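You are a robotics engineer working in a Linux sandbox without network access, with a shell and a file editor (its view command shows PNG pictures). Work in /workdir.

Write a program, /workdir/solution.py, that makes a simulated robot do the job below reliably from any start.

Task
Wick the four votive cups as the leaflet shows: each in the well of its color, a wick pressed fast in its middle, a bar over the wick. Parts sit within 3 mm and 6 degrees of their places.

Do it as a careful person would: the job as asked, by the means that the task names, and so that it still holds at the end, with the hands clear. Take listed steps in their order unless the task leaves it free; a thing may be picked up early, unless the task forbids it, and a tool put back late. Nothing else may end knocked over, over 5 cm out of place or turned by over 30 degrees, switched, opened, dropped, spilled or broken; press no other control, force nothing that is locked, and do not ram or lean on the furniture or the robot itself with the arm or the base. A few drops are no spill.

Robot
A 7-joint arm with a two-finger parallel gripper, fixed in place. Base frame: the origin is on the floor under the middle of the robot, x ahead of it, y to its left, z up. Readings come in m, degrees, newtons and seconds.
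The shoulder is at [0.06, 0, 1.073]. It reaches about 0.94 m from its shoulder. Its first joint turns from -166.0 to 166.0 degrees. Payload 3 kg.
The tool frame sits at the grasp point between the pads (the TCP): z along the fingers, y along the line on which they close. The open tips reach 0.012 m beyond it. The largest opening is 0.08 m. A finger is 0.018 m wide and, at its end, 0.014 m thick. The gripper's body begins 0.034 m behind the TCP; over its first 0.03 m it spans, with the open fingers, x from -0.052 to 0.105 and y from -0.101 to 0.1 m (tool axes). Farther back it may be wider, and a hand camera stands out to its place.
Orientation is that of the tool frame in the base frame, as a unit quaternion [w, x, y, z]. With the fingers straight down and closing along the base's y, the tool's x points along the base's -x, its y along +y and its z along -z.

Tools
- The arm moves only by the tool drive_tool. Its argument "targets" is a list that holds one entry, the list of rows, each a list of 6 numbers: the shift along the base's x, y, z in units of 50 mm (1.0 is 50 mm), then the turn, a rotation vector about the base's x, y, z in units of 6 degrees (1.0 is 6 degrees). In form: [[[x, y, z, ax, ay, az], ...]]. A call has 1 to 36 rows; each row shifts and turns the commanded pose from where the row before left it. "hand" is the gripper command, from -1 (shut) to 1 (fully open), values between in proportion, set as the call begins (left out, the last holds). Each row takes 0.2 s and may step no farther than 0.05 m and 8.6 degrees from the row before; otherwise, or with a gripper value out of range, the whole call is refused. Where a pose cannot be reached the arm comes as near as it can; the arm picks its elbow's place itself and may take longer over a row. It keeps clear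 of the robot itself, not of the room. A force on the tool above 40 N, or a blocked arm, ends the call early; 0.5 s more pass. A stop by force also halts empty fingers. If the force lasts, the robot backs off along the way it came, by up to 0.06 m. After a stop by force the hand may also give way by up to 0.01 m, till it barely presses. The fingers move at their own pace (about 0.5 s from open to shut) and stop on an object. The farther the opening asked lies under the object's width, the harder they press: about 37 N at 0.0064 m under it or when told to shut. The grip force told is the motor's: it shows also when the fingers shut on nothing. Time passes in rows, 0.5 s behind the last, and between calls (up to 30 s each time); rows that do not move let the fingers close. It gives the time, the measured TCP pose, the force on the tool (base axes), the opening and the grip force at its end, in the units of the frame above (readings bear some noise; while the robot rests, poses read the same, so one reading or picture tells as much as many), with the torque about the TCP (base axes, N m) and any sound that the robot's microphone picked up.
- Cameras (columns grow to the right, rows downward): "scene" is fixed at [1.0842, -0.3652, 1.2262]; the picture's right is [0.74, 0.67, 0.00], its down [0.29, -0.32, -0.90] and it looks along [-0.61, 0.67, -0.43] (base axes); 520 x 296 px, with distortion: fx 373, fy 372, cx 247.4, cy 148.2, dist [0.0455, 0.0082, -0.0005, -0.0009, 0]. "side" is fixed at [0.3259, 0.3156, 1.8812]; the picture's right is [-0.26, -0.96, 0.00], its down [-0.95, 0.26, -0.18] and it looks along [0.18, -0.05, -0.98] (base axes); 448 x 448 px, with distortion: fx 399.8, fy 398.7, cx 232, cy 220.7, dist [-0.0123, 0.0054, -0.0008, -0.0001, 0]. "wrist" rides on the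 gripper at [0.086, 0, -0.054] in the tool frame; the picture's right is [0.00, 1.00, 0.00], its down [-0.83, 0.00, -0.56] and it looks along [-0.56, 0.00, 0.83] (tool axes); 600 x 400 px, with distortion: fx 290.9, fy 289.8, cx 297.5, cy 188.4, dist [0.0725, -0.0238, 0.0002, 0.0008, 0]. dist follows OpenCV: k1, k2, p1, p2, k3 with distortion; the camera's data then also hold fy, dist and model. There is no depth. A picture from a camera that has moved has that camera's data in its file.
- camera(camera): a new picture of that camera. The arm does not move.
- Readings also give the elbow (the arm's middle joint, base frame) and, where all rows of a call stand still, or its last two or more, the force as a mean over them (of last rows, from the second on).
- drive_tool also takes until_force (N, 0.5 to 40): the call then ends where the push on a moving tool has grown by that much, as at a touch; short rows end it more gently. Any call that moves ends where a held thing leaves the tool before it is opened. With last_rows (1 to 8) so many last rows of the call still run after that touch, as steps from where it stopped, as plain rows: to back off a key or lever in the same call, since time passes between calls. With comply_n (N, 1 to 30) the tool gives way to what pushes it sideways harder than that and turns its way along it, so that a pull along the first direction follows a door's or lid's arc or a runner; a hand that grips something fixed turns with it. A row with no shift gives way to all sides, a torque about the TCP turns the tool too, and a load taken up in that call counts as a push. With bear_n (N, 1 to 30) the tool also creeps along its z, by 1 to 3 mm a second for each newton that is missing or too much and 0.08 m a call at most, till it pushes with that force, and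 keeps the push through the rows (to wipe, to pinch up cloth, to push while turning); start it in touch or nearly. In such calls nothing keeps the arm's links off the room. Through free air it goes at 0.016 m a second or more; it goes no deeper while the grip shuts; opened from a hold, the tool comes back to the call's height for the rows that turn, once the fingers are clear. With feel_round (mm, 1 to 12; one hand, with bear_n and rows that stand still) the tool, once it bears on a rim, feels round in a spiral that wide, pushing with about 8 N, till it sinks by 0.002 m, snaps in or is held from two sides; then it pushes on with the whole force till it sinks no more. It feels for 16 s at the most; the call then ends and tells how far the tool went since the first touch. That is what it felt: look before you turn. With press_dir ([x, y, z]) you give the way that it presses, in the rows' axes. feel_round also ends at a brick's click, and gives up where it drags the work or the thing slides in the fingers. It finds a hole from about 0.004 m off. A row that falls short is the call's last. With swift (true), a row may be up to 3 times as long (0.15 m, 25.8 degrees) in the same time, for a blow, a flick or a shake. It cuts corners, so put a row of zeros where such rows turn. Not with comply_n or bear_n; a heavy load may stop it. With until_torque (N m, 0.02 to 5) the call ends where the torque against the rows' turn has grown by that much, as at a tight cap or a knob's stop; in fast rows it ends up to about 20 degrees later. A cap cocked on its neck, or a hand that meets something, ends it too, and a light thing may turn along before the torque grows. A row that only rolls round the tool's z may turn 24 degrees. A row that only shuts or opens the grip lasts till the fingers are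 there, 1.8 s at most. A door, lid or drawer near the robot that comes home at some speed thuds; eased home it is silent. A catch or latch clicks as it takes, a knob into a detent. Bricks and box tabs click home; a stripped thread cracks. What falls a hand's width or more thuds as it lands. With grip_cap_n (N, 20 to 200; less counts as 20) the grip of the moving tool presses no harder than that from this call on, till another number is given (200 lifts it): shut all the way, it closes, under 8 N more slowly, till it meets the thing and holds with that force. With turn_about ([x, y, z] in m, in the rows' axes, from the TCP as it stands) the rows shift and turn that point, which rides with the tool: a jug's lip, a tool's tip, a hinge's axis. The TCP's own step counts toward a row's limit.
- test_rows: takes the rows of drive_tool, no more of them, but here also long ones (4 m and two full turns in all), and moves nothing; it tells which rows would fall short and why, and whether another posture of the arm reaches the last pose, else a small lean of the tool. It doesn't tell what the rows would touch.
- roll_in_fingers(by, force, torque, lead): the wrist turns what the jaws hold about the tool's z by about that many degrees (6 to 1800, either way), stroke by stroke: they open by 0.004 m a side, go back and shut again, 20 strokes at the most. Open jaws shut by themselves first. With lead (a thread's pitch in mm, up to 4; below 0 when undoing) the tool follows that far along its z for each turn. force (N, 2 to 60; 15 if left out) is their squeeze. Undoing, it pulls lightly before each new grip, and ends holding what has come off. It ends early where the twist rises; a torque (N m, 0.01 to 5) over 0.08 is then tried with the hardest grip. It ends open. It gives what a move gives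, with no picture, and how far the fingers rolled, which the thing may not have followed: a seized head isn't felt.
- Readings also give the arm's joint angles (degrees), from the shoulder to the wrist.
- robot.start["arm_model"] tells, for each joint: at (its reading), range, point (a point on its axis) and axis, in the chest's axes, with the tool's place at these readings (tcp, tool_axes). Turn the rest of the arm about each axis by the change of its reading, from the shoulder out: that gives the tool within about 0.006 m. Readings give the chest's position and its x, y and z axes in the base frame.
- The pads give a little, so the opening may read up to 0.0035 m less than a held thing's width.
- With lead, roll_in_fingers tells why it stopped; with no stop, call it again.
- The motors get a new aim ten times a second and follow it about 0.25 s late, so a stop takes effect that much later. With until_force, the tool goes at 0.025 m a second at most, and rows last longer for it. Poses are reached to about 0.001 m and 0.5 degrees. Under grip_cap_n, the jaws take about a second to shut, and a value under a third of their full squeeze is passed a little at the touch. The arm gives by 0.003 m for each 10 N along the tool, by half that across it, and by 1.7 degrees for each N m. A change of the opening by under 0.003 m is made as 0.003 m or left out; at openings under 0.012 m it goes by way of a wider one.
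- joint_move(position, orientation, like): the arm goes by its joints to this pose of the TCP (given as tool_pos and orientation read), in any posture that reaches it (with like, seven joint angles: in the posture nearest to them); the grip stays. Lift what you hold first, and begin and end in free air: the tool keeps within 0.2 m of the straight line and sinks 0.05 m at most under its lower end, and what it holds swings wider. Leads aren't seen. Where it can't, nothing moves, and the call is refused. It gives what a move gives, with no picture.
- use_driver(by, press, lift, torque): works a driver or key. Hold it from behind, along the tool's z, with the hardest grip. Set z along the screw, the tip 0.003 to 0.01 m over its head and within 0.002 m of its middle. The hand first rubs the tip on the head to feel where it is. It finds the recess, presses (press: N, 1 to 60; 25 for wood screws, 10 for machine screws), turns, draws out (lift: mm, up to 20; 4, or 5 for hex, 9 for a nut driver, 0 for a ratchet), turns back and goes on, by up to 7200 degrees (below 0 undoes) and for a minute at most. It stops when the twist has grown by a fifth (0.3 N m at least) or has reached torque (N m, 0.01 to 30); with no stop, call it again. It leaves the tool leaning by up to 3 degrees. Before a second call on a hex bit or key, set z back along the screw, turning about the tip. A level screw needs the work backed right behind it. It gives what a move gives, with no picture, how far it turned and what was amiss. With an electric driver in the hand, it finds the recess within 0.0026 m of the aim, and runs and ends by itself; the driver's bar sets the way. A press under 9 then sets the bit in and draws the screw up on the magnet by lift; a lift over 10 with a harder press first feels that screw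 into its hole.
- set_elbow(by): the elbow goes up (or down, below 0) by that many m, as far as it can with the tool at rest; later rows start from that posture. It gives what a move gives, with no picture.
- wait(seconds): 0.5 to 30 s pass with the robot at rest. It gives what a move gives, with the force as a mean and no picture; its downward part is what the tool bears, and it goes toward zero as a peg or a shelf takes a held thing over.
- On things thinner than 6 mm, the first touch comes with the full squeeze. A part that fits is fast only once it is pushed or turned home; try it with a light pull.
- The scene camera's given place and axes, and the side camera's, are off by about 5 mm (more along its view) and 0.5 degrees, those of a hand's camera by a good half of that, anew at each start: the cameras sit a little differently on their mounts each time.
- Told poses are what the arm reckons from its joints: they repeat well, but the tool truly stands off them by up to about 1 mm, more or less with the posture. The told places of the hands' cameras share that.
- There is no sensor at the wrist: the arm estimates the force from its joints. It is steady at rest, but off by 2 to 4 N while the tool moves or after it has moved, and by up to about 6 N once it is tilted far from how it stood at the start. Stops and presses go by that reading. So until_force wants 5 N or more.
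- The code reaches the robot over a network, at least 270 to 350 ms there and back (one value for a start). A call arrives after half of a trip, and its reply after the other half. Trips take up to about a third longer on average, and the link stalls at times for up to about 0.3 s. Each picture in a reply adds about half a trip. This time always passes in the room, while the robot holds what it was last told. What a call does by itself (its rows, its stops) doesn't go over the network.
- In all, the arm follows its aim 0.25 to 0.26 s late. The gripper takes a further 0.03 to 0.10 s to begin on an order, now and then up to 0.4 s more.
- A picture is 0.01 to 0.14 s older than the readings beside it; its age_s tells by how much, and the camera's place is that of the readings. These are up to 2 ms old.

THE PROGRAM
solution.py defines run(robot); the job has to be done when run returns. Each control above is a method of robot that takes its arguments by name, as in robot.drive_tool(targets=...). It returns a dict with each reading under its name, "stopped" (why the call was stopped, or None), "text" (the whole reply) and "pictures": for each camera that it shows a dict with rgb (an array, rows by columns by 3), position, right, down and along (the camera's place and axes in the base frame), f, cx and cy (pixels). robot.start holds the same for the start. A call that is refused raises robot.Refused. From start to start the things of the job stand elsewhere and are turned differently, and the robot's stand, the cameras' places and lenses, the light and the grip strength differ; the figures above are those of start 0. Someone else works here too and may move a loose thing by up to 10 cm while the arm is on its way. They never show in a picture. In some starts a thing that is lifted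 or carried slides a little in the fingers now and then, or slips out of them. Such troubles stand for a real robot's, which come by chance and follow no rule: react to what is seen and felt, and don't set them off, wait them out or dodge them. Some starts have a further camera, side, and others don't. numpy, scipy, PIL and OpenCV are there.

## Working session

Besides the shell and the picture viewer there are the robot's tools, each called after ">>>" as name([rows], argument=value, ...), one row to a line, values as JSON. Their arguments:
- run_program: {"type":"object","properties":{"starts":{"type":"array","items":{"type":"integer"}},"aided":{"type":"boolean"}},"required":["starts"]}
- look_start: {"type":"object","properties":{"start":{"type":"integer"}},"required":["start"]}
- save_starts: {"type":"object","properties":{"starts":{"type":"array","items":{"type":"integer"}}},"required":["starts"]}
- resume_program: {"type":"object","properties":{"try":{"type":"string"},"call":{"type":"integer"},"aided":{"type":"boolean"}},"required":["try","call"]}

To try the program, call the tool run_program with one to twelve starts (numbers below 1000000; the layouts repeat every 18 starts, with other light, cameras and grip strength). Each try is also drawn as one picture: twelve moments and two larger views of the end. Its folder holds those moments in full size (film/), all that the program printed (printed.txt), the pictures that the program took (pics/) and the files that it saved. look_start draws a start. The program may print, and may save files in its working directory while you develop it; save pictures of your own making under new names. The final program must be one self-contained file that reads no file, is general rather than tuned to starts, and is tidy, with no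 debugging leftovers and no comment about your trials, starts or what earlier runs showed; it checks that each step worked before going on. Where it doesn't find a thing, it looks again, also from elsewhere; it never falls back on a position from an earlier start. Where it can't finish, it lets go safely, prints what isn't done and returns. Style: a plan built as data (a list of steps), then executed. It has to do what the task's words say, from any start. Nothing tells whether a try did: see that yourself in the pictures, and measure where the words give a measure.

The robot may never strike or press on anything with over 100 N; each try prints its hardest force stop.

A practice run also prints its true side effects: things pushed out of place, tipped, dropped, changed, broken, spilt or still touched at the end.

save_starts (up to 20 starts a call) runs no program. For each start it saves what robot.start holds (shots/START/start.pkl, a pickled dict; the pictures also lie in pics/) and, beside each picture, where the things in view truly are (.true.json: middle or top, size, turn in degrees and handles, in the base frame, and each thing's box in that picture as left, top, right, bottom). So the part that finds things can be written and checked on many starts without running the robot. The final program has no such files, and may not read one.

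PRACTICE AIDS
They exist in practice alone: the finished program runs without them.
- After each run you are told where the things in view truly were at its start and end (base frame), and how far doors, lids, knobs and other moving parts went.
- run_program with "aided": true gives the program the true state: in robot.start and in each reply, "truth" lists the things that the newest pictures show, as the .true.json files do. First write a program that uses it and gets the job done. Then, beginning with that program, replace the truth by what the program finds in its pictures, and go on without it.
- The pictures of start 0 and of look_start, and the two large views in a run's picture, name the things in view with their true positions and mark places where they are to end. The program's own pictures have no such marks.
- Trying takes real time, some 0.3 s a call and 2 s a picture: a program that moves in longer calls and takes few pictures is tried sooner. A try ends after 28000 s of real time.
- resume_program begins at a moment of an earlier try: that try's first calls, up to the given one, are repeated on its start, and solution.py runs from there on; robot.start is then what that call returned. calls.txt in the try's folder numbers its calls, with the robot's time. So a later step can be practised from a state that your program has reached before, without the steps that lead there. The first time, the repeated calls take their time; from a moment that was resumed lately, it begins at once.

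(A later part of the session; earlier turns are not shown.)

>>> run_program(starts=[3], aided=true)

```text
start 3: the program ran to its end; ended at 45 s after 33 calls; force stops 0; side effects: none; picture: runs/003_start3/film.png
truly, at the start (base frame, m): pouring plate middle [0.444, 0.598, 0.75], turned 124.0 degrees; white votive cup middle [0.101, 0.637, 0.766], turned -91.0 degrees; votive wick middle [0.569, 0.375, 0.777], turned 154.0 degrees; centering bar middle [0.429, 0.342, 0.747], turned -171.0 degrees; green votive cup middle [0.254, 0.508, 0.766], turned -152.0 degrees; votive wick middle [0.694, 0.447, 0.777], turned -36.0 degrees; centering bar middle [0.666, 0.337, 0.747], turned -168.0 degrees; blue votive cup middle [0.228, 0.752, 0.766], turned -94.0 degrees; votive wick middle [0.741, 0.241, 0.777], turned -167.0 degrees; centering bar middle [0.66, 0.198, 0.747], turned -142.0 degrees; red votive cup middle [0.356, 0.409, 0.766], turned -79.0 degrees; votive wick middle [0.815, 0.212, 0.777], turned -158.0 degrees; centering bar middle [0.793, 0.305, 0.747], turned 82.0 degrees; leaflet middle [0.609, 0.74, 0.873], turned -43.0 degrees
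truly, at the end (base frame, m): pouring plate middle [0.444, 0.598, 0.75], turned 124.0 degrees; white votive cup middle [0.101, 0.637, 0.766], turned -91.0 degrees; votive wick middle [0.569, 0.375, 0.777], turned 154.0 degrees; centering bar middle [0.429, 0.342, 0.747], turned -171.0 degrees; green votive cup middle [0.254, 0.508, 0.766], turned -152.0 degrees; votive wick middle [0.694, 0.447, 0.777], turned -36.0 degrees; centering bar middle [0.666, 0.337, 0.747], turned -168.0 degrees; blue votive cup middle [0.228, 0.752, 0.766], turned -94.0 degrees; votive wick middle [0.741, 0.241, 0.777], turned -167.0 degrees; centering bar middle [0.66, 0.198, 0.747], turned -142.0 degrees; red votive cup middle [0.356, 0.409, 0.766], turned -79.0 degrees; votive wick middle [0.815, 0.212, 0.777], turned -158.0 degrees; centering bar middle [0.793, 0.305, 0.747], turned 82.0 degrees; leaflet middle [0.609, 0.74, 0.873], turned -43.0 degrees
t position', 'chest axes', 'truth', 'pictures'])
go [0.482  0.7944 1.0288] -> [0.4828, 0.754, 1.0274] [0.168, -0.391, 0.902, 0.074] F [-1.5, 0.6, -0.6] open 0.08 0.1 stop None t 4.8 []
go [0.4412 0.7506 0.9288] -> [0.4415, 0.7505, 0.9284] [0.16, -0.394, 0.903, 0.067] F [-1.0, -0.6, 0.4] open 0.08 0.3 stop None t 7.3 []
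go [0.577  0.7057 1.0288] -> [0.5496, 0.7136, 1.0091] [0.159, -0.394, 0.903, 0.071] F [-0.9, -0.1, -1.4] open 0.08 0.1 stop None t 9.8 []
go [0.5362 0.6619 0.9288] -> [0.5358, 0.662, 0.9285] [0.16, -0.395, 0.902, 0.071] F [0.1, -0.6, 0.1] open 0.08 0.0 stop None t 12.3 []
go [0.6721 0.6171 1.0288] -> [0.6608, 0.62, 1.0201] [0.158, -0.392, 0.904, 0.067] F [-1.5, -0.2, -0.9] open 0.08 0.1 stop None t 14.9 []
go [0.6313 0.5733 0.9288] -> [0.6315, 0.5738, 0.9293] [0.16, -0.392, 0.903, 0.07] F [-1.4, 1.1, 0.1] open 0.08 0.0 stop None t 17.4 []
go [0.4 0.4 1. ] -> [0.4006, 0.4004, 0.9995] [0.001, -0.342, 0.94, 0.0] F [-0.5, 0.8, -0.8] open 0.08 0.1 stop None t 20.5 []
go [0.4006 0.4004 0.95  ] -> [0.3997, 0.3998, 0.9503] [0.0, -0.342, 0.94, -0.001] F [-2.0, 0.1, 0.2] open 0.08 0.0 stop None t 21.9 []
go [0.2253 0.4839 0.8981] -> [0.2248, 0.484, 0.8982] [0.001, -0.342, 0.94, 0.0] F [-1.7, -0.4, -0.8] open 0.08 0.0 stop None t 24.3 []
go [0.2804 0.5302 0.8598] -> [0.2813, 0.53, 0.8591] [-0.243, -0.333, 0.907, -0.088] F [-1.3, -1.8, 0.6] open 0.08 0.0 stop None t 26.6 []
go [0.2813 0.53   0.95  ] -> [0.2813, 0.5298, 0.9505] [-0.242, -0.332, 0.907, -0.088] F [-0.7, -0.1, 0.9] open 0.08 0.1 stop None t 28.7 []
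go [0.4003 0.3179 0.8751] -> [0.4003, 0.3177, 0.8752] [-0.002, -0.341, 0.94, 0.0] F [-2.5, 1.8, 0.0] open 0.08 0.0 stop None t 31.1 []
go [0.4554 0.3642 0.8368] -> [0.4551, 0.3643, 0.8367] [-0.243, -0.33, 0.908, -0.087] F [-1.2, -0.4, 1.2] open 0.08 0.1 stop None t 33.3 []
go [0.4551 0.3643 0.95  ] -> [0.455, 0.3645, 0.95] [-0.241, -0.33, 0.908, -0.087] F [-0.8, -0.7, 0.4] open 0.08 0.1 stop None t 35.5 []
go [0.5403 0.3509 0.9051] -> [0.5409, 0.3509, 0.9051] [-0.004, -0.342, 0.94, 0.0] F [-1.7, -0.1, -0.9] open 0.08 0.0 stop None t 37.3 []
go [0.5954 0.3972 0.8668] -> [0.5948, 0.3977, 0.8667] [-0.242, -0.33, 0.908, -0.091] F [-1.4, -0.6, 0.5] open 0.08 0.1 stop None t 39.8 []
go [0.5948 0.3977 0.95  ] -> [0.5948, 0.3976, 0.9503] [-0.242, -0.33, 0.908, -0.09] F [-1.3, 0.1, 1.4] open 0.08 0.0 stop None t 41.9 []
go [0.4684 0.6145 0.9196] -> [0.5331, 0.5, 0.9353] [-0.245, -0.307, 0.916, -0.083] F [-0.6, -0.4, 1.5] open 0.08 0.1 stop None t 43.9 []
```

```bash
cd /workdir; ls runs/003_start3 runs/003_start3/*/; head -c 3000 runs/003_start3/printed.txt; cat runs/003_start3/calls.txt | head -20; cat > dev/m.py <<'E'
import sys,cv2,numpy as np
# m.py out cols scale files...
out,cols,sc=sys.argv[1],int(sys.argv[2]),float(sys.argv[3])
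ims=[]
for f in sys.argv[4:]:
    im=cv2.imread(f); im=cv2.resize(im,None,fx=sc,fy=sc,interpolation=cv2.INTER_CUBIC if sc>1 else cv2.INTER_AREA)
    cv2.putText(im,f.split('/')[-1][:-4],(3,14),0,0.5,(0,255,255),1); ims.append(im)
H=max(i.shape[0] for i in ims);W=max(i.shape[1] for i in ims)
ims=[cv2.copyMakeBorder(i,0,H-i.shape[0],0,W-i.shape[1],0) for i in ims]
while len(ims)%cols: ims.append(ims[0]*0)
cv2.imwrite(out,np.vstack([np.hstack(ims[i:i+cols]) for i in range(0,len(ims),cols)]))
E
f=(runs/003_start3/pics/*wrist.png); python3 dev/m.py dev/a.png 2 1.4 ${f[@]:1:6}; python3 dev/m.py dev/b.png 2 1.4 ${f[@]:8:7}
```

```text
runs/003_start3:
calls.txt
film
film.png
pics
printed.txt
solution.py

runs/003_start3/film/:
00_0s.png
01_5s.png
02_5s.png
03_12s.png
04_17s.png
05_24s.png
06_24s.png
07_31s.png
08_37s.png
09_44s.png
10_44s.png
11_45s.png

runs/003_start3/pics/:
000_scene.json
000_scene.png
000_side.json
000_side.png
000_wrist.json
000_wrist.png
002_wrist.json
002_wrist.png
004_wrist.json
004_wrist.png
007_wrist.json
007_wrist.png
009_wrist.json
009_wrist.png
012_wrist.json
012_wrist.png
014_wrist.json
014_wrist.png
017_wrist.json
017_wrist.png
022_wrist.json
022_wrist.png
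024_wrist.json
024_wrist.png
028_wrist.json
028_wrist.png
030_wrist.json
030_wrist.png
034_wrist.json
034_wrist.png
036_wrist.json
036_wrist.png
040_wrist.json
040_wrist.png
[{"name": "pouring plate", "centre": [0.444, 0.598, 0.75], "size": [0.35, 0.11, 0.02], "yaw": 124.0, "tilt": 0, "foot_top_z": [0.74, 0.76]}, {"name": "white votive cup", "centre": [0.101, 0.637, 0.766], "size": [0.056, 0.056, 0.052], "yaw": -91.0, "tilt": 0, "foot_top_z": [0.74, 0.792]}, {"name": "votive wick", "centre": [0.569, 0.375, 0.777], "size": [0.02, 0.02, 0.075], "yaw": 154.0, "tilt": 0, "foot_top_z": [0.74, 0.815]}, {"name": "centering bar", "centre": [0.429, 0.342, 0.747], "size": [0.074, 0.016, 0.014], "yaw": -171.0, "tilt": 0, "foot_top_z": [0.74, 0.754]}, {"name": "green votive c
go [0.4904 0.6128 1.0246] -> [0.4902, 0.6128, 1.0251] [0.197, -0.388, 0.896, 0.086] F [-0.7, -0.2, -2.0] open 0.08 0.2 stop None t 2.3 []
taken
time_s: 2.3
tool_pos: [0.4902, 0.6128, 1.0251]
orientation: [0.197, -0.388, 0.896, 0.086]
force: [-0.7, -0.2, -2.0]
moment: [0.08, -0.16, -0.03]
opening: 0.08
grasp_force: 0.2
joint angles: [49.3, 27.0, 6.7, 96.3, -11.5, 32.8, 16.2]
elbow: [0.1939, 0.17, 1.318]
joints allow a turn about the tool's z of: [140.0, -250.0]
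chest position: [-0.0001, 0.0001, 1.0729]
chest axes: [[1.0, 0.0, 0.0], [0.0, 1.0, 0.0], [0.0, 0.0, 1.0]]
dict_keys(['stopped', 'text', 'time_s', 'tool_pos', 'orientation', 'force', 'moment', 'opening', 'grasp_force', 'joint angles', 'elbow', "joints allow a turn about the tool's z of", 'chest position', 'chest axes', 'truth', 'pictures'])
go [0.482  0.7944 1.0288] -> [0.4828, 0.754, 1.0274] [0.168, -0.391, 0.902, 0.074] F [-1.5, 0.6, -0.6] open 0.08 0.1 stop None t 4.8 []
go [0.4412 0.7506 0.9288] -> [0.4415, 0.7505, 0.9284] [0.16, -0.394, 0.903, 0.067] F [-1.0, -0.6, 0.4] open 0.08 0.3 stop None t 7.3 []
go [0.577  0.7057 1.0288] -> [0.5496, 0.7136, 1.0091] [0.159, -0.394, 0.903, 0.071] F [-0.9, -0.1, -1.4] open 0.08 0.1 stop None t 9.8 []
go [0.5362 0.6619 0.9288] -> [0.5358, 0.662, 0.9285] [0.16, -0.395, 0.902, 0.071] F [0.1, -0.6, 0.1] open 0.08 0.0 stop None t 12.3 []
go [0.6721 0.6171 1.0288] -> [0.6608, 0.62, 1.0201] [0.158, -0.392, 0.904, 0.067] F [-1.5, -0.2, -0.9] open 0.08 0.1 stop None t 14.9 []
go [0.6313 0.5733 0.9288] -> [0.6315, 0.5738, 0.9293] [0.16, -0.392, 0.903, 0.07] F [-1.4, 1.1, 0.1] open 0.08 0.0 stop None t 17.4 []
go [0.4 0.4 1. ] -> [0.4006, 0.4004, 0.9995] [0.001, -0.342, 0.94, 0.0] F [-0.5, 0.8, -0.8] open 0.08 0.1 stop None t 20.5 []
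go [0.4006 0.4004 0.95  ] -> [0.3997, 0.3998, 0.9503] [0.0, -0.342, 0.94, -0.001] F [-2.0, 0.1, 0.2] open 0.08 0.0 stop None t 21.9 []
go [0.2253 0.4839 0.8981] -> [0.2248, 0.484, 0.8982] [0.001, -0.342, 0.94, 0.0] F [-1.7, -0.4, -0.8] open 0.08 0.0 stop None t 24.3 []
go [0.2804 0.5302 0.8598] -> [0.2813, 0.53, 0.8591] [-0.243, -0.333, 0.907, -0.088] F [-1.3, -1.8, 0.6] open 0.08 0.0 stop None t 26.6 []
go [0.2813 0.53   0.95  ] -> [0.2813, 0.5298, 0.9505] [-0.242, -0.332, 0.907, -0.088] F [-0.7, -0.1, 0.9] open 0.08 0.1 stop None t 28.7 []
go [0.4003 0.3179 0.8751] -> [0.4003, 0.3177, 0.8752] [-0.002, -0.341, 0.94, 0.0] F [-2.5, 1.8, 0.0] 1 2.3 s drive_tool
2 2.6 s camera
3 4.8 s drive_tool
4 5.2 s camera
5 7.3 s drive_tool
6 7.6 s camera
7 9.8 s drive_tool
8 10.2 s camera
9 12.3 s drive_tool
10 12.7 s camera
11 14.9 s drive_tool
12 15.2 s camera
13 17.4 s drive_tool
14 17.7 s camera
15 20.5 s drive_tool
16 21.9 s drive_tool
17 24.3 s drive_tool
18 24.6 s camera
19 26.6 s drive_tool
20 26.9 s camera
```

View /workdir/dev/a.png

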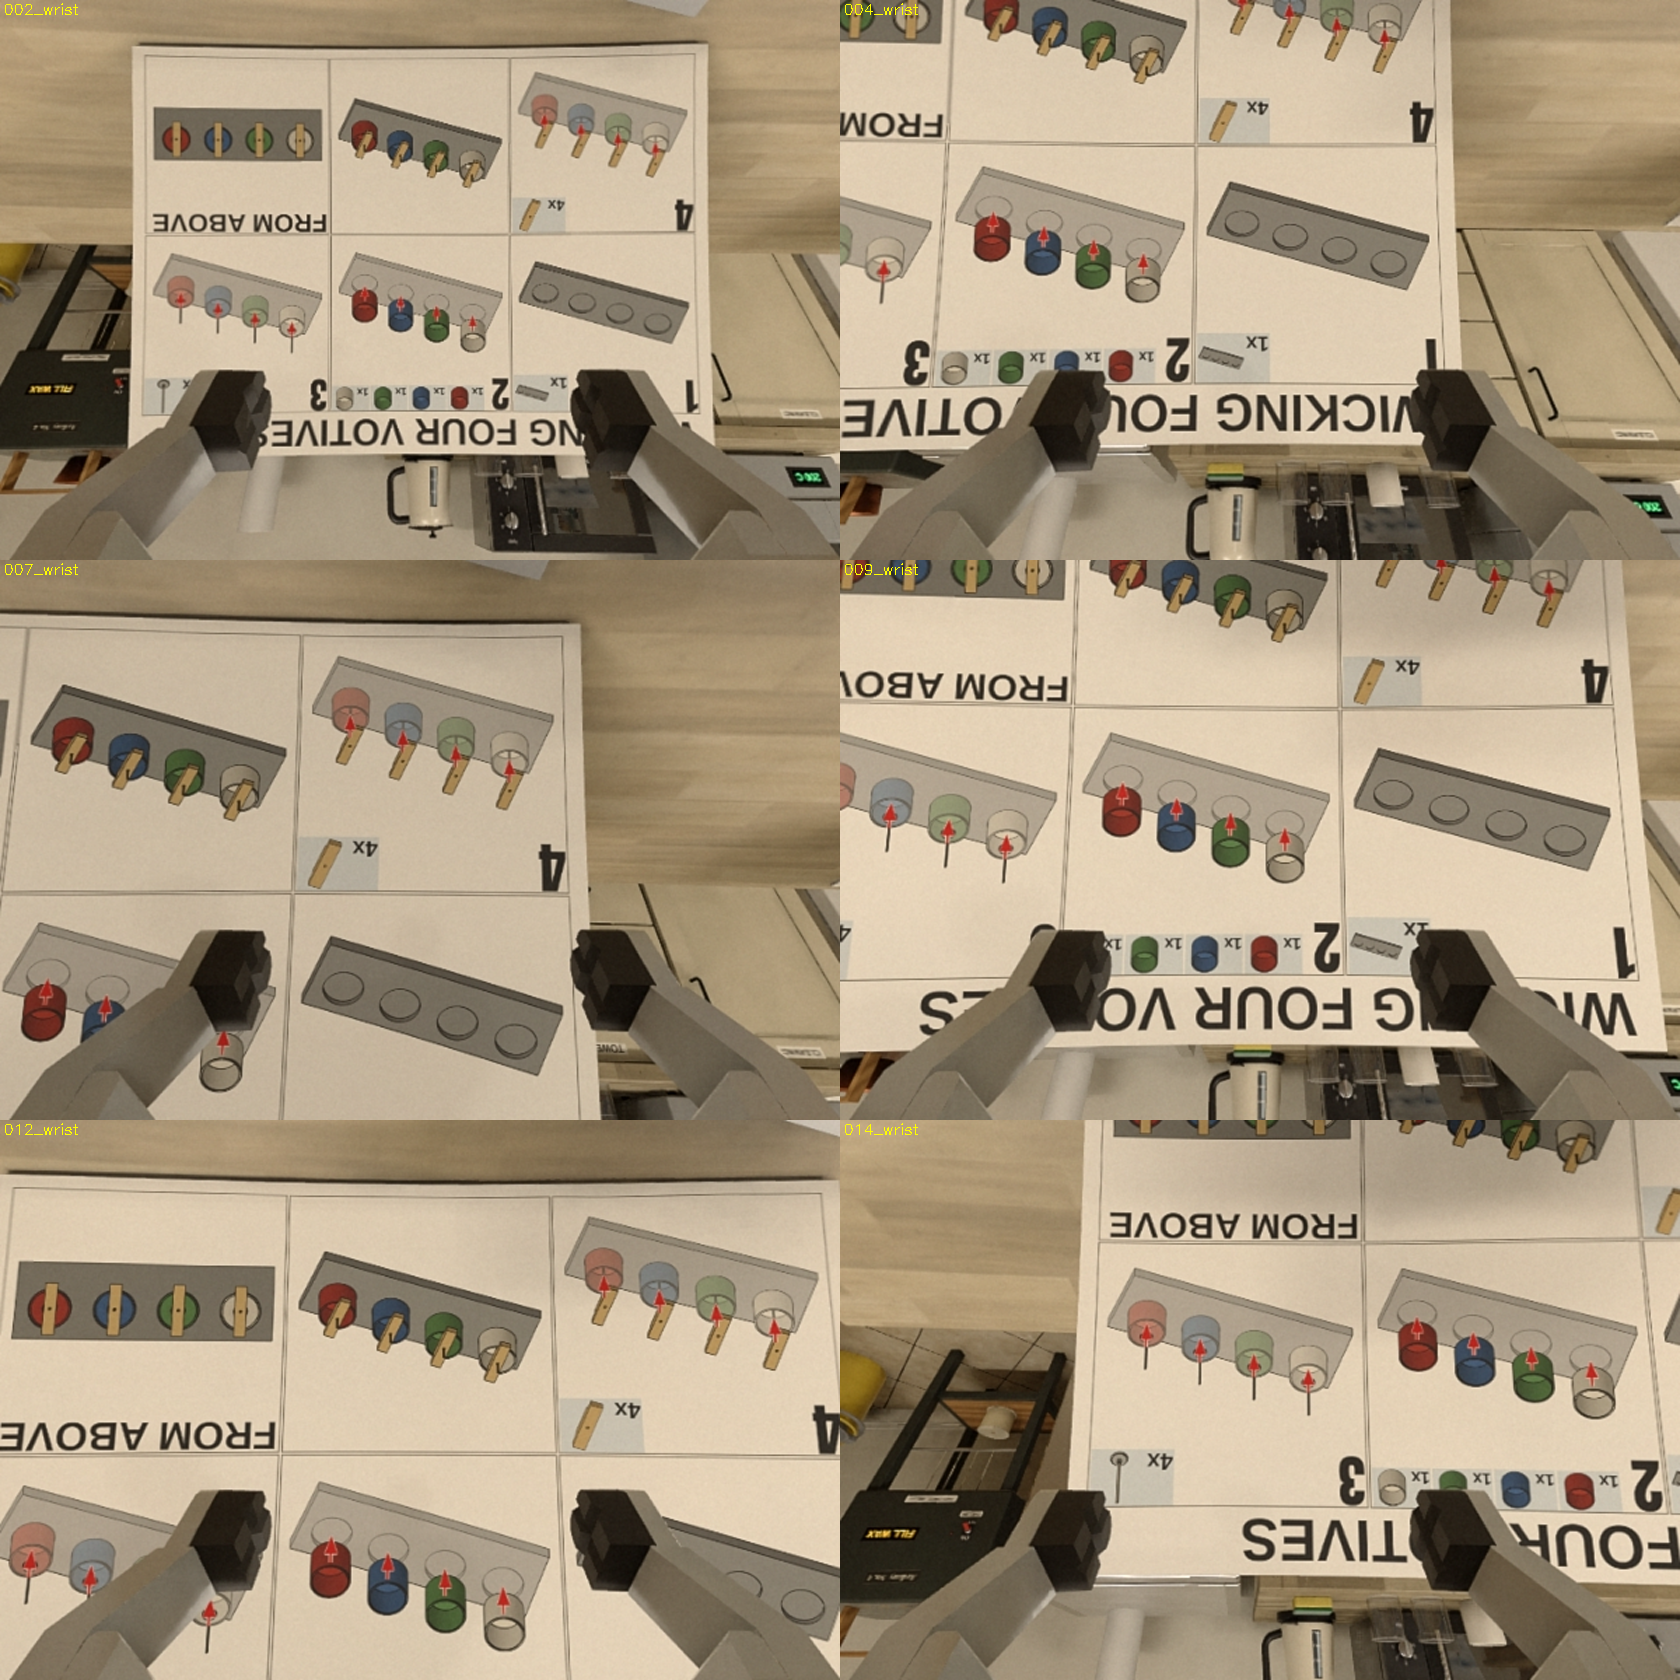

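```bash
cd /workdir; f=(runs/003_start3/pics/*wrist.png); python3 dev/m.py dev/b.png 2 1.4 ${f[@]:8:7}
```

```text
(no output)
```

View /workdir/dev/b.png

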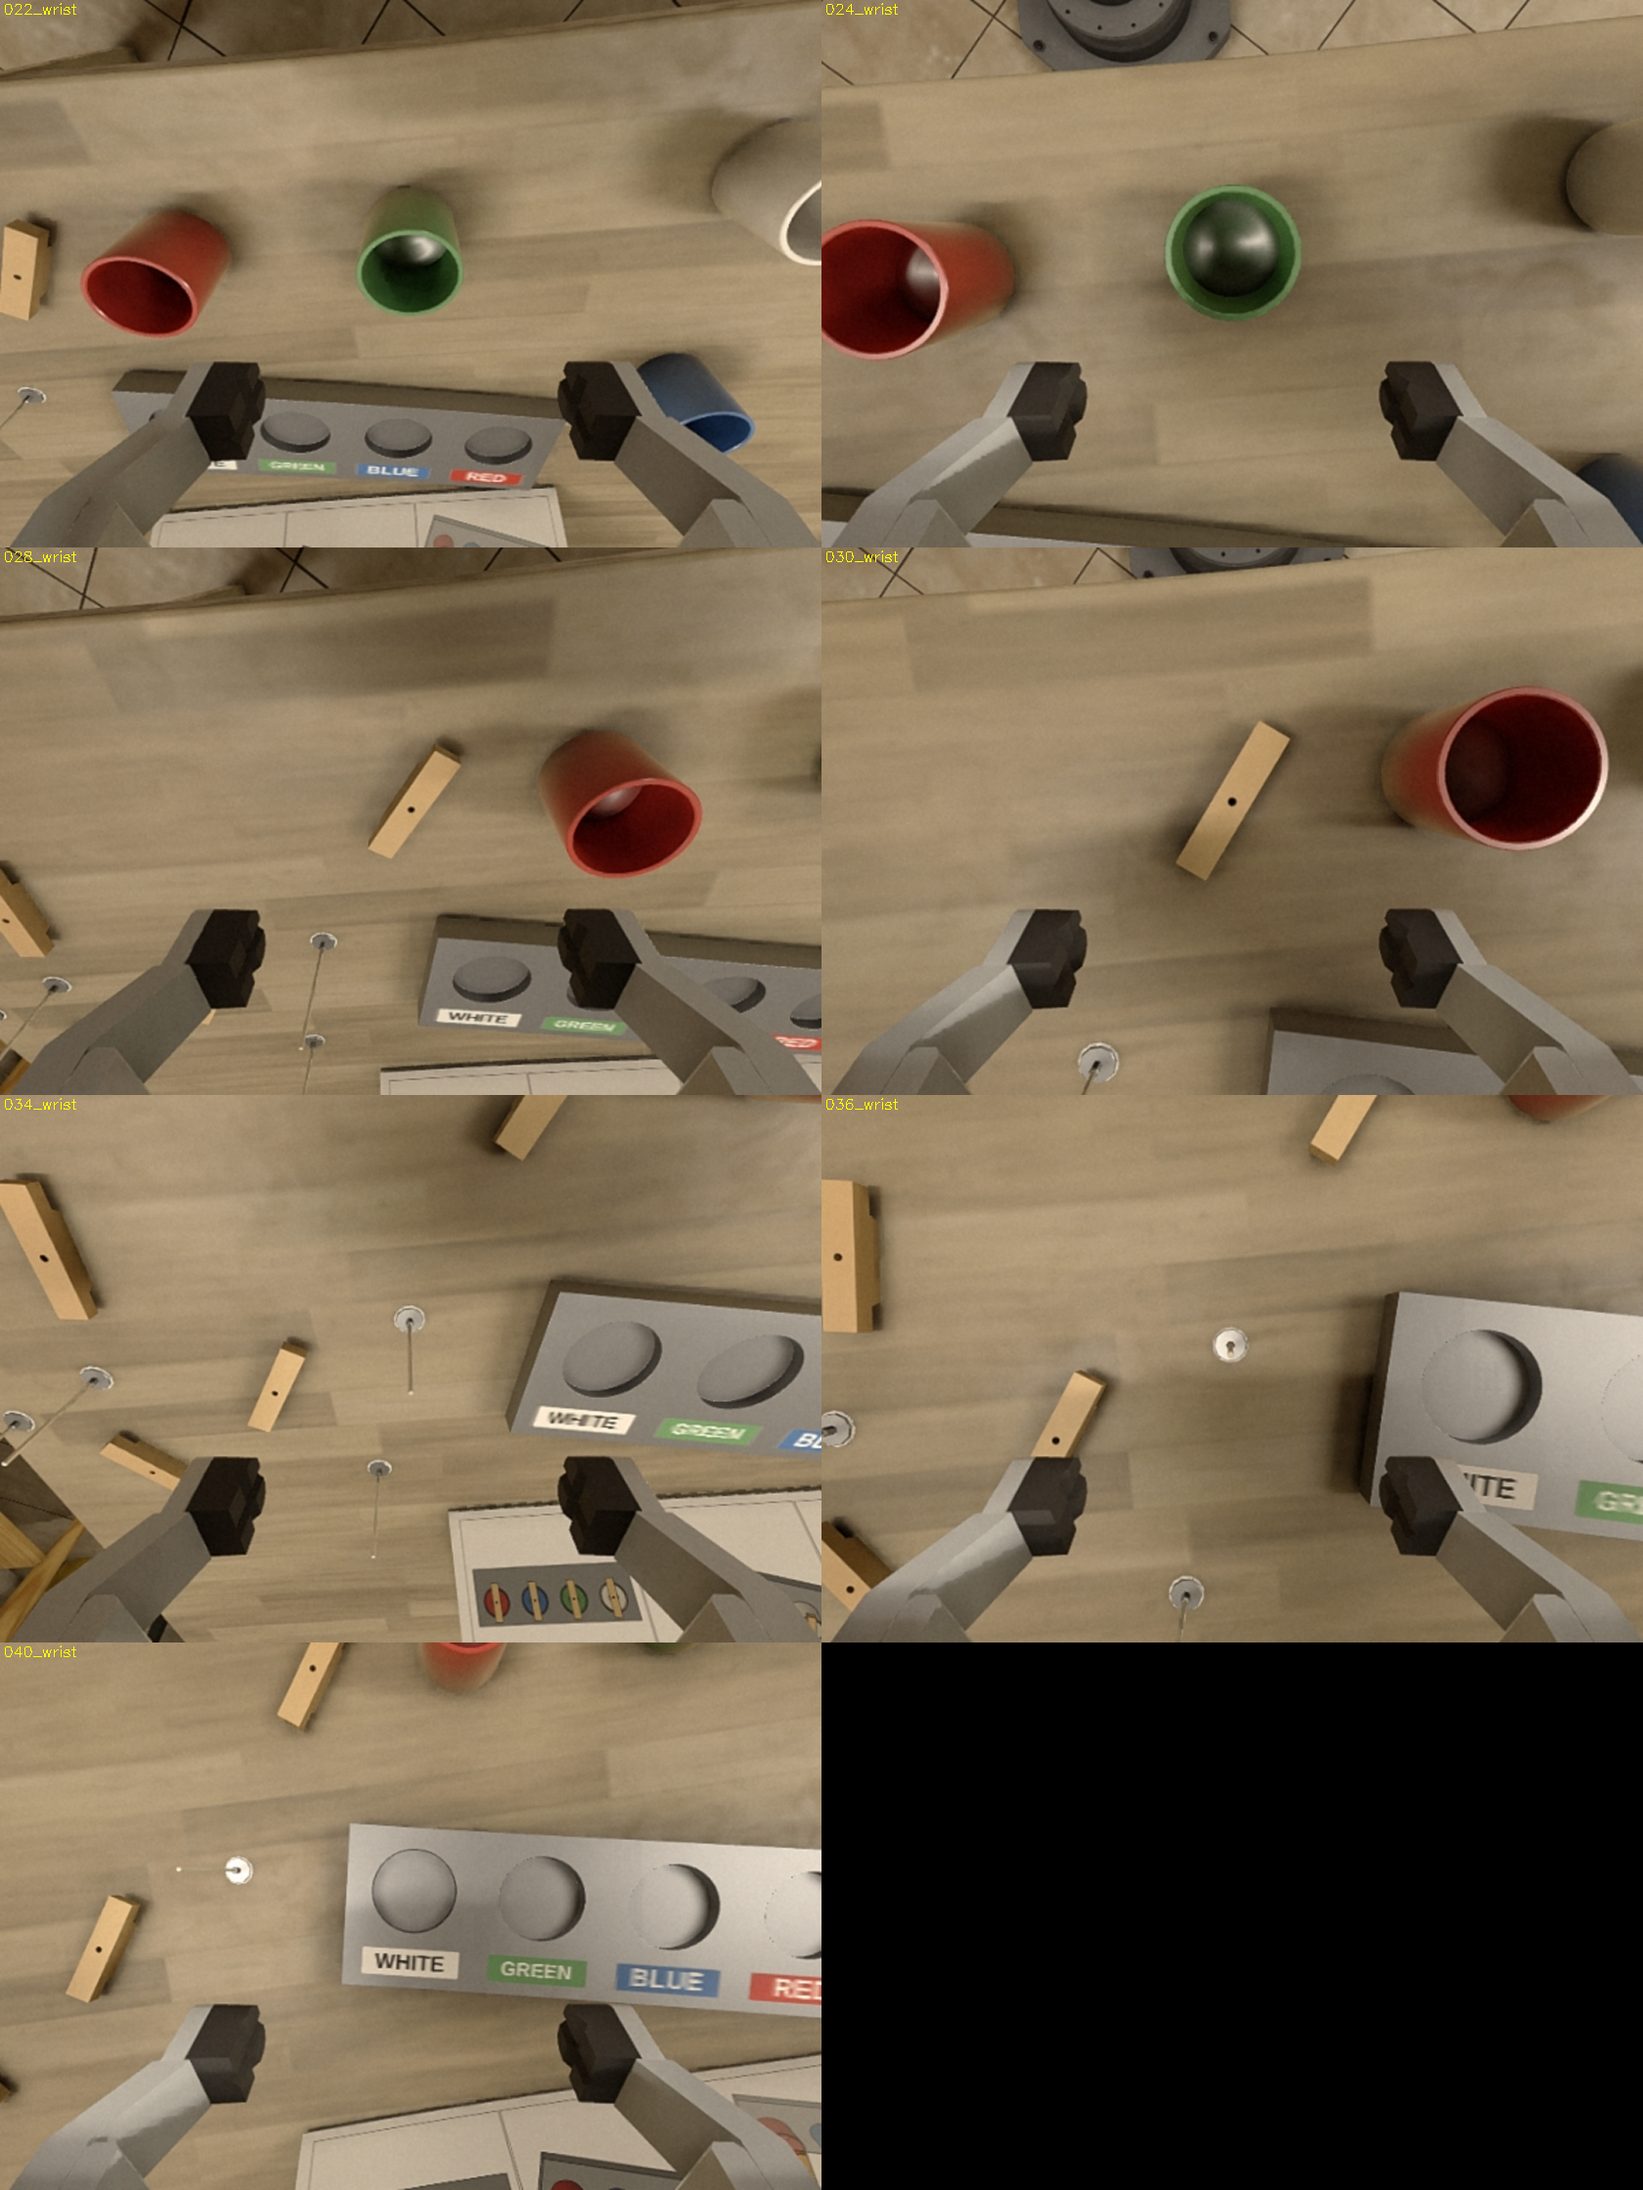

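View /workdir/runs/003_start3/film.png

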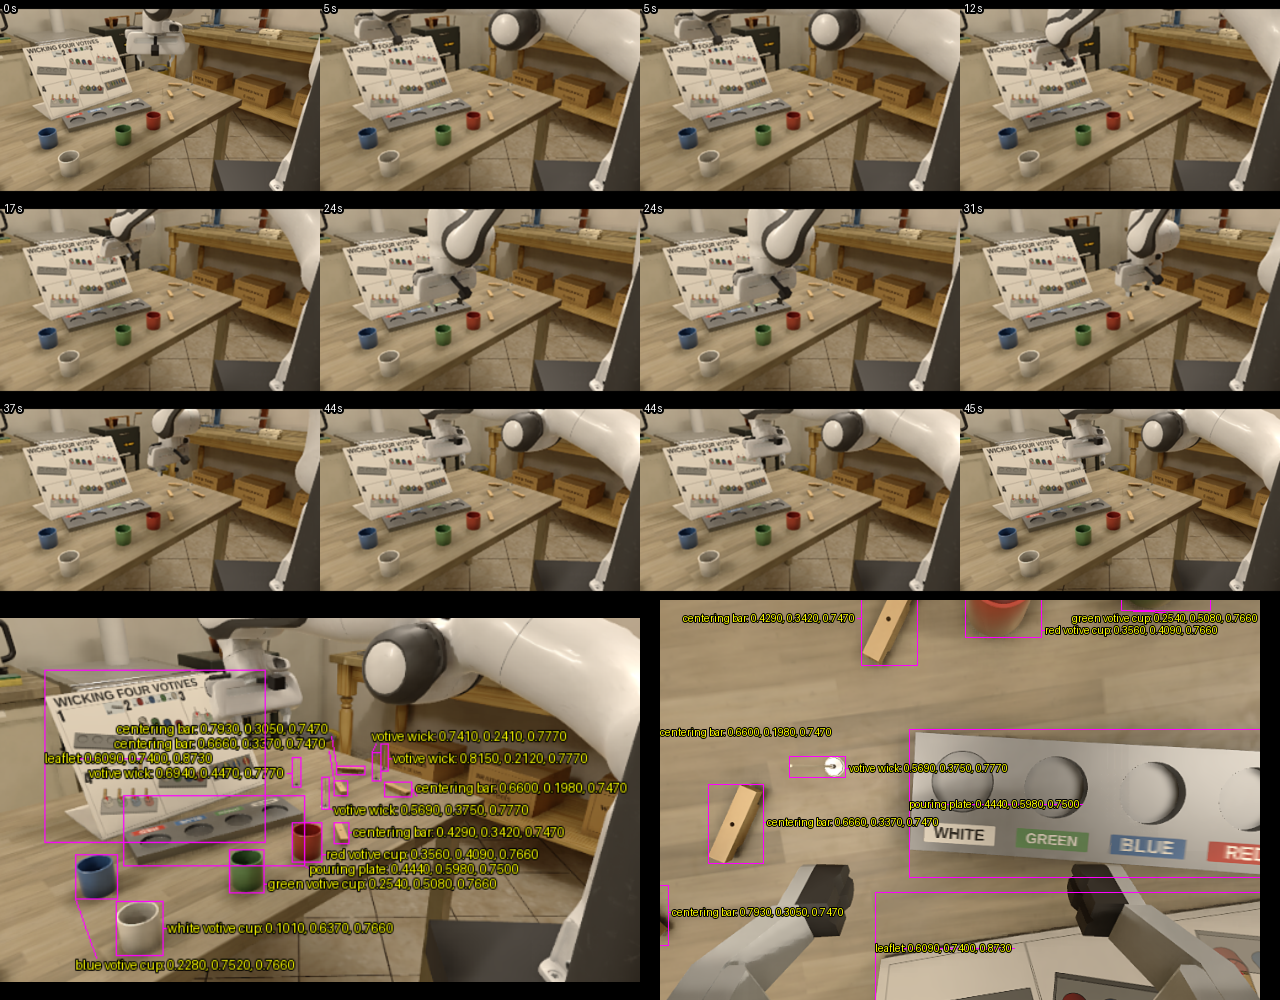

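```bash
cd /workdir; cat > dev/stat.py <<'E'
import pickle,json,numpy as np
np.set_printoptions(precision=3,suppress=True,linewidth=200)
for s in range(18):
    d=pickle.load(open(f'shots/{s}/start.pkl','rb'))
    th={}
    for cam in d['pictures']:
        for t in json.load(open(f'shots/{s}/pics/000_{cam}.true.json'))['things']:
            th[(t['name'],tuple(t['centre']))]=t
    T=list(th.values())
    pl=[t for t in T if 'plate' in t['name']][0]
    P=np.array([t['centre'][:2] for t in T if t['name']!='leaflet' and 'plate' not in t['name']])
    r=np.hypot(P[:,0]-.06,P[:,1]); az=np.degrees(np.arctan2(P[:,1],P[:,0]-.06))
    D=np.linalg.norm(P[:,None]-P[None],axis=2)+np.eye(len(P))
    print(s,len(T),'plate',pl['centre'],pl['yaw'],'r %.2f az %.0f'%(np.hypot(pl['centre'][0]-.06,pl['centre'][1]),np.degrees(np.arctan2(pl['centre'][1],pl['centre'][0]-.06))),'r %.2f..%.2f az %.0f..%.0f dmin %.3f'%(r.min(),r.max(),az.min(),az.max(),D.min()),[(t['name'],t['centre'],t['yaw']) for t in T if not any(k in t['name'] for k in('votive','bar','plate'))], set(tuple(t['size']) for t in T).__len__())
E
python3 dev/stat.py
```

```text
0 13 plate [0.602, 0.407, 0.75] 94.0 r 0.68 az 37 r 0.45..0.87 az 1..71 dmin 0.041 [] 4
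1 13 plate [0.224, 0.479, 0.75] -130.0 r 0.51 az 71 r 0.38..0.81 az 14..99 dmin 0.056 [] 4
2 13 plate [0.31, 0.586, 0.75] -139.0 r 0.64 az 67 r 0.48..0.77 az 16..93 dmin 0.059 [] 4
3 14 plate [0.444, 0.598, 0.75] 124.0 r 0.71 az 57 r 0.50..0.79 az 16..86 dmin 0.079 [('leaflet', [0.609, 0.74, 0.873], -43.0)] 5
4 13 plate [0.012, 0.654, 0.75] 1.0 r 0.66 az 94 r 0.43..0.80 az 40..113 dmin 0.062 [] 4
5 13 plate [0.165, 0.588, 0.75] -165.0 r 0.60 az 80 r 0.56..0.87 az 45..125 dmin 0.038 [] 4
6 13 plate [0.263, 0.59, 0.75] 83.0 r 0.62 az 71 r 0.52..0.80 az 45..115 dmin 0.046 [] 4
7 13 plate [0.511, 0.427, 0.75] -45.0 r 0.62 az 43 r 0.51..0.81 az 8..81 dmin 0.053 [] 4
8 13 plate [0.069, 0.605, 0.75] 32.0 r 0.61 az 89 r 0.55..0.87 az 56..127 dmin 0.060 [] 4
9 13 plate [0.341, 0.551, 0.75] -161.0 r 0.62 az 63 r 0.46..0.80 az 29..92 dmin 0.045 [] 4
10 13 plate [0.378, 0.42, 0.75] -124.0 r 0.53 az 53 r 0.47..0.73 az 3..79 dmin 0.071 [] 4
11 13 plate [0.128, 0.572, 0.75] -6.0 r 0.58 az 83 r 0.44..0.78 az 42..117 dmin 0.059 [] 4
12 13 plate [0.016, 0.619, 0.75] -79.0 r 0.62 az 94 r 0.53..0.75 az 58..128 dmin 0.045 [] 4
13 13 plate [0.431, 0.484, 0.75] 46.0 r 0.61 az 53 r 0.53..0.83 az 10..79 dmin 0.062 [] 4
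14 13 plate [0.314, 0.509, 0.75] -94.0 r 0.57 az 63 r 0.38..0.89 az 33..108 dmin 0.056 [] 4
15 13 plate [0.232, 0.592, 0.75] -4.0 r 0.62 az 74 r 0.43..0.86 az 39..115 dmin 0.051 [] 4
16 14 plate [0.029, 0.636, 0.75] -20.0 r 0.64 az 93 r 0.45..0.76 az 50..123 dmin 0.061 [('leaflet', [-0.048, 0.86, 0.873], 0.0)] 5
17 13 plate [0.188, 0.715, 0.75] -5.0 r 0.73 az 80 r 0.54..0.86 az 49..119 dmin 0.050 [] 4
```

```bash
cd /workdir; cat > dev/u.py <<'E'
import numpy as np, cv2, json, pickle, glob
np.set_printoptions(precision=4,suppress=True,linewidth=200)
class Cam:
    def __init__(s,d,rgb):
        s.p=np.array(d['position']); R=np.array([d['right'],d['down'],d['along']]).T
        U,_,V=np.linalg.svd(R); s.R=U@V
        s.f=np.array([d['f'],d['fy']]); s.c=np.array([d['cx'],d['cy']]); s.k=np.array(d['dist']); s.rgb=rgb
    def proj(s,P):
        q=(np.asarray(P,float)-s.p)@s.R; x=q[...,0]/q[...,2]; y=q[...,1]/q[...,2]
        k1,k2,p1,p2,k3=s.k; r=x*x+y*y; g=1+k1*r+k2*r*r+k3*r**3
        return np.stack([x*g+2*p1*x*y+p2*(r+2*x*x),y*g+p1*(r+2*y*y)+2*p2*x*y],-1)*s.f+s.c
    def ortho(s,c,yaw,w,h,res):
        u=np.array([np.cos(np.radians(yaw)),np.sin(np.radians(yaw)),0]); v=np.array([u[1],-u[0],0])
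        a,b=np.meshgrid(np.arange(-w/2,w/2,res),np.arange(-h/2,h/2,res))
        uv=s.proj(np.array(c)+a[...,None]*u+b[...,None]*v).astype(np.float32)
        return cv2.remap(s.rgb,uv[...,0],uv[...,1],cv2.INTER_CUBIC)
def load(f):
    f=f.replace('.png','')
    return Cam(json.load(open(f+'.json')),cv2.imread(f+'.png')[...,::-1].copy())
def save(f,im): cv2.imwrite(f,np.ascontiguousarray(im[...,::-1]))
def truth(s):
    th={}
    for f in glob.glob(f'shots/{s%18}/pics/*.true.json'):
        for t in json.load(open(f))['things']: th[(t['name'],tuple(t['centre']))]=t
    return list(th.values())
E
cat > dev/t1.py <<'E'
from u import *
for s in range(18):
    for t in truth(s):
        x,y,_=t['centre']; r=np.hypot(x-.06,y); az=np.degrees(np.arctan2(y,x-.06))
        if r>0.775 and t['name']!='leaflet': print(s,t['name'],'r %.3f'%r,'rel yaw %.0f'%((t['yaw']-az+90)%180-90) if 'bar' in t['name'] else '')
c=load('runs/003_start3/pics/040_wrist')
im=c.ortho([0.444,0.598,0.76],124,0.38,0.14,0.00025)
for i in range(-19,20):
    x=int((i*0.01+0.19)/0.00025); cv2.line(im,(x,0),(x,20 if i%5 else 40),(0,0,255),1)
for i in range(-7,8):
    x=int((i*0.01+0.07)/0.00025); cv2.line(im,(0,x),(20 if i%5 else 40,x),(0,0,255),1)
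c=load('runs/003_start3/pics/036_wrist'); a=cv2.resize(c.rgb[30:230,0:130],None,fx=3,fy=3,interpolation=cv2.INTER_CUBIC)
c=load('runs/003_start3/pics/034_wrist'); b=cv2.resize(c.rgb[140:240,270:330],None,fx=6,fy=6,interpolation=cv2.INTER_CUBIC)
c=load('runs/003_start3/pics/030_wrist'); d=c.ortho([0.429,0.342,0.754],-171,0.096,0.075,0.000125)[:600,:1520-390-360]
row=np.hstack([a,b,d]); row=cv2.copyMakeBorder(row,0,0,0,im.shape[1]-row.shape[1],0)
save('dev/a.png',np.vstack([im,row]))
E
PYTHONPATH=dev python3 dev/t1.py
```

```text
Traceback (most recent call last):
  File "/workdir/dev/t1.py", line 1, in <module>
    from u import *
  File "/workdir/dev/u.py", line 1, in <module>
    import numpy as np, cv2, json, pickle, glob
ModuleNotFoundError: No module named 'cv2'
```

View /workdir/dev/a.png

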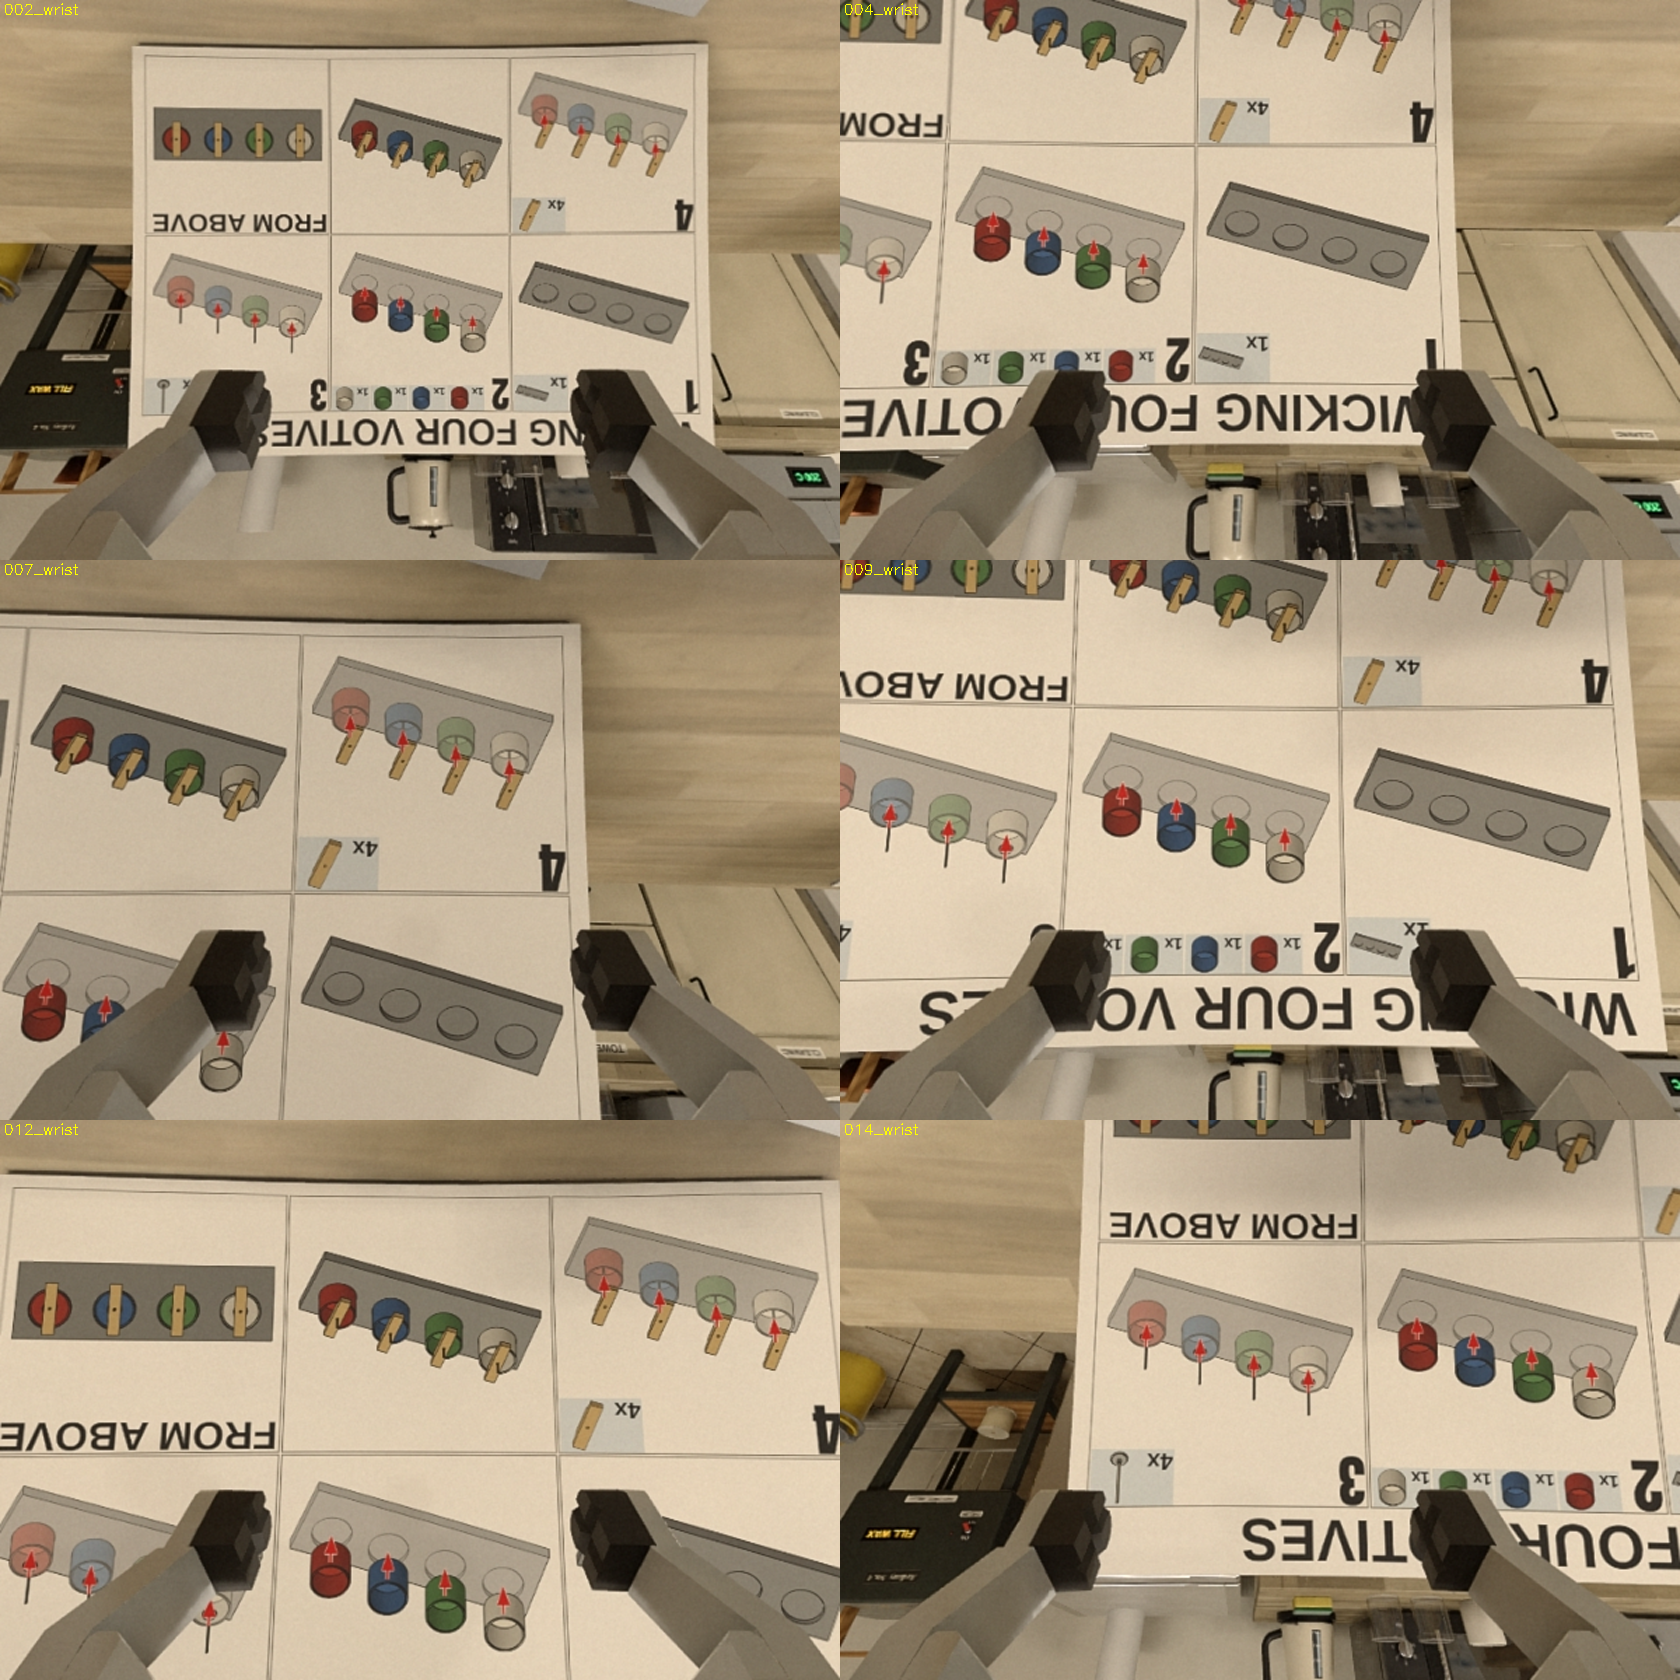

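```bash
cd /workdir; echo $PYTHONPATH; python3 dev/t1.py; python3 -c "import cv2,scipy,numpy;print(cv2.__version__,scipy.__version__,numpy.__version__)"
```

```text
0 votive wick r 0.781 
0 centering bar r 0.872 rel yaw -39
0 votive wick r 0.789 
1 green votive cup r 0.808 
3 votive wick r 0.776 
3 votive wick r 0.784 
3 centering bar r 0.794 rel yaw 59
4 centering bar r 0.795 rel yaw -41
5 centering bar r 0.868 rel yaw 63
6 votive wick r 0.804 
6 votive wick r 0.780 
7 blue votive cup r 0.808 
8 white votive cup r 0.806 
8 votive wick r 0.804 
8 votive wick r 0.799 
8 votive wick r 0.867 
9 red votive cup r 0.801 
11 centering bar r 0.779 rel yaw 60
13 centering bar r 0.778 rel yaw -11
13 blue votive cup r 0.828 
14 votive wick r 0.885 
14 votive wick r 0.801 
15 centering bar r 0.784 rel yaw -22
15 votive wick r 0.852 
15 votive wick r 0.864 
17 votive wick r 0.817 
17 votive wick r 0.855 
17 votive wick r 0.852 
4.12.0 1.16.1 2.3.5
```

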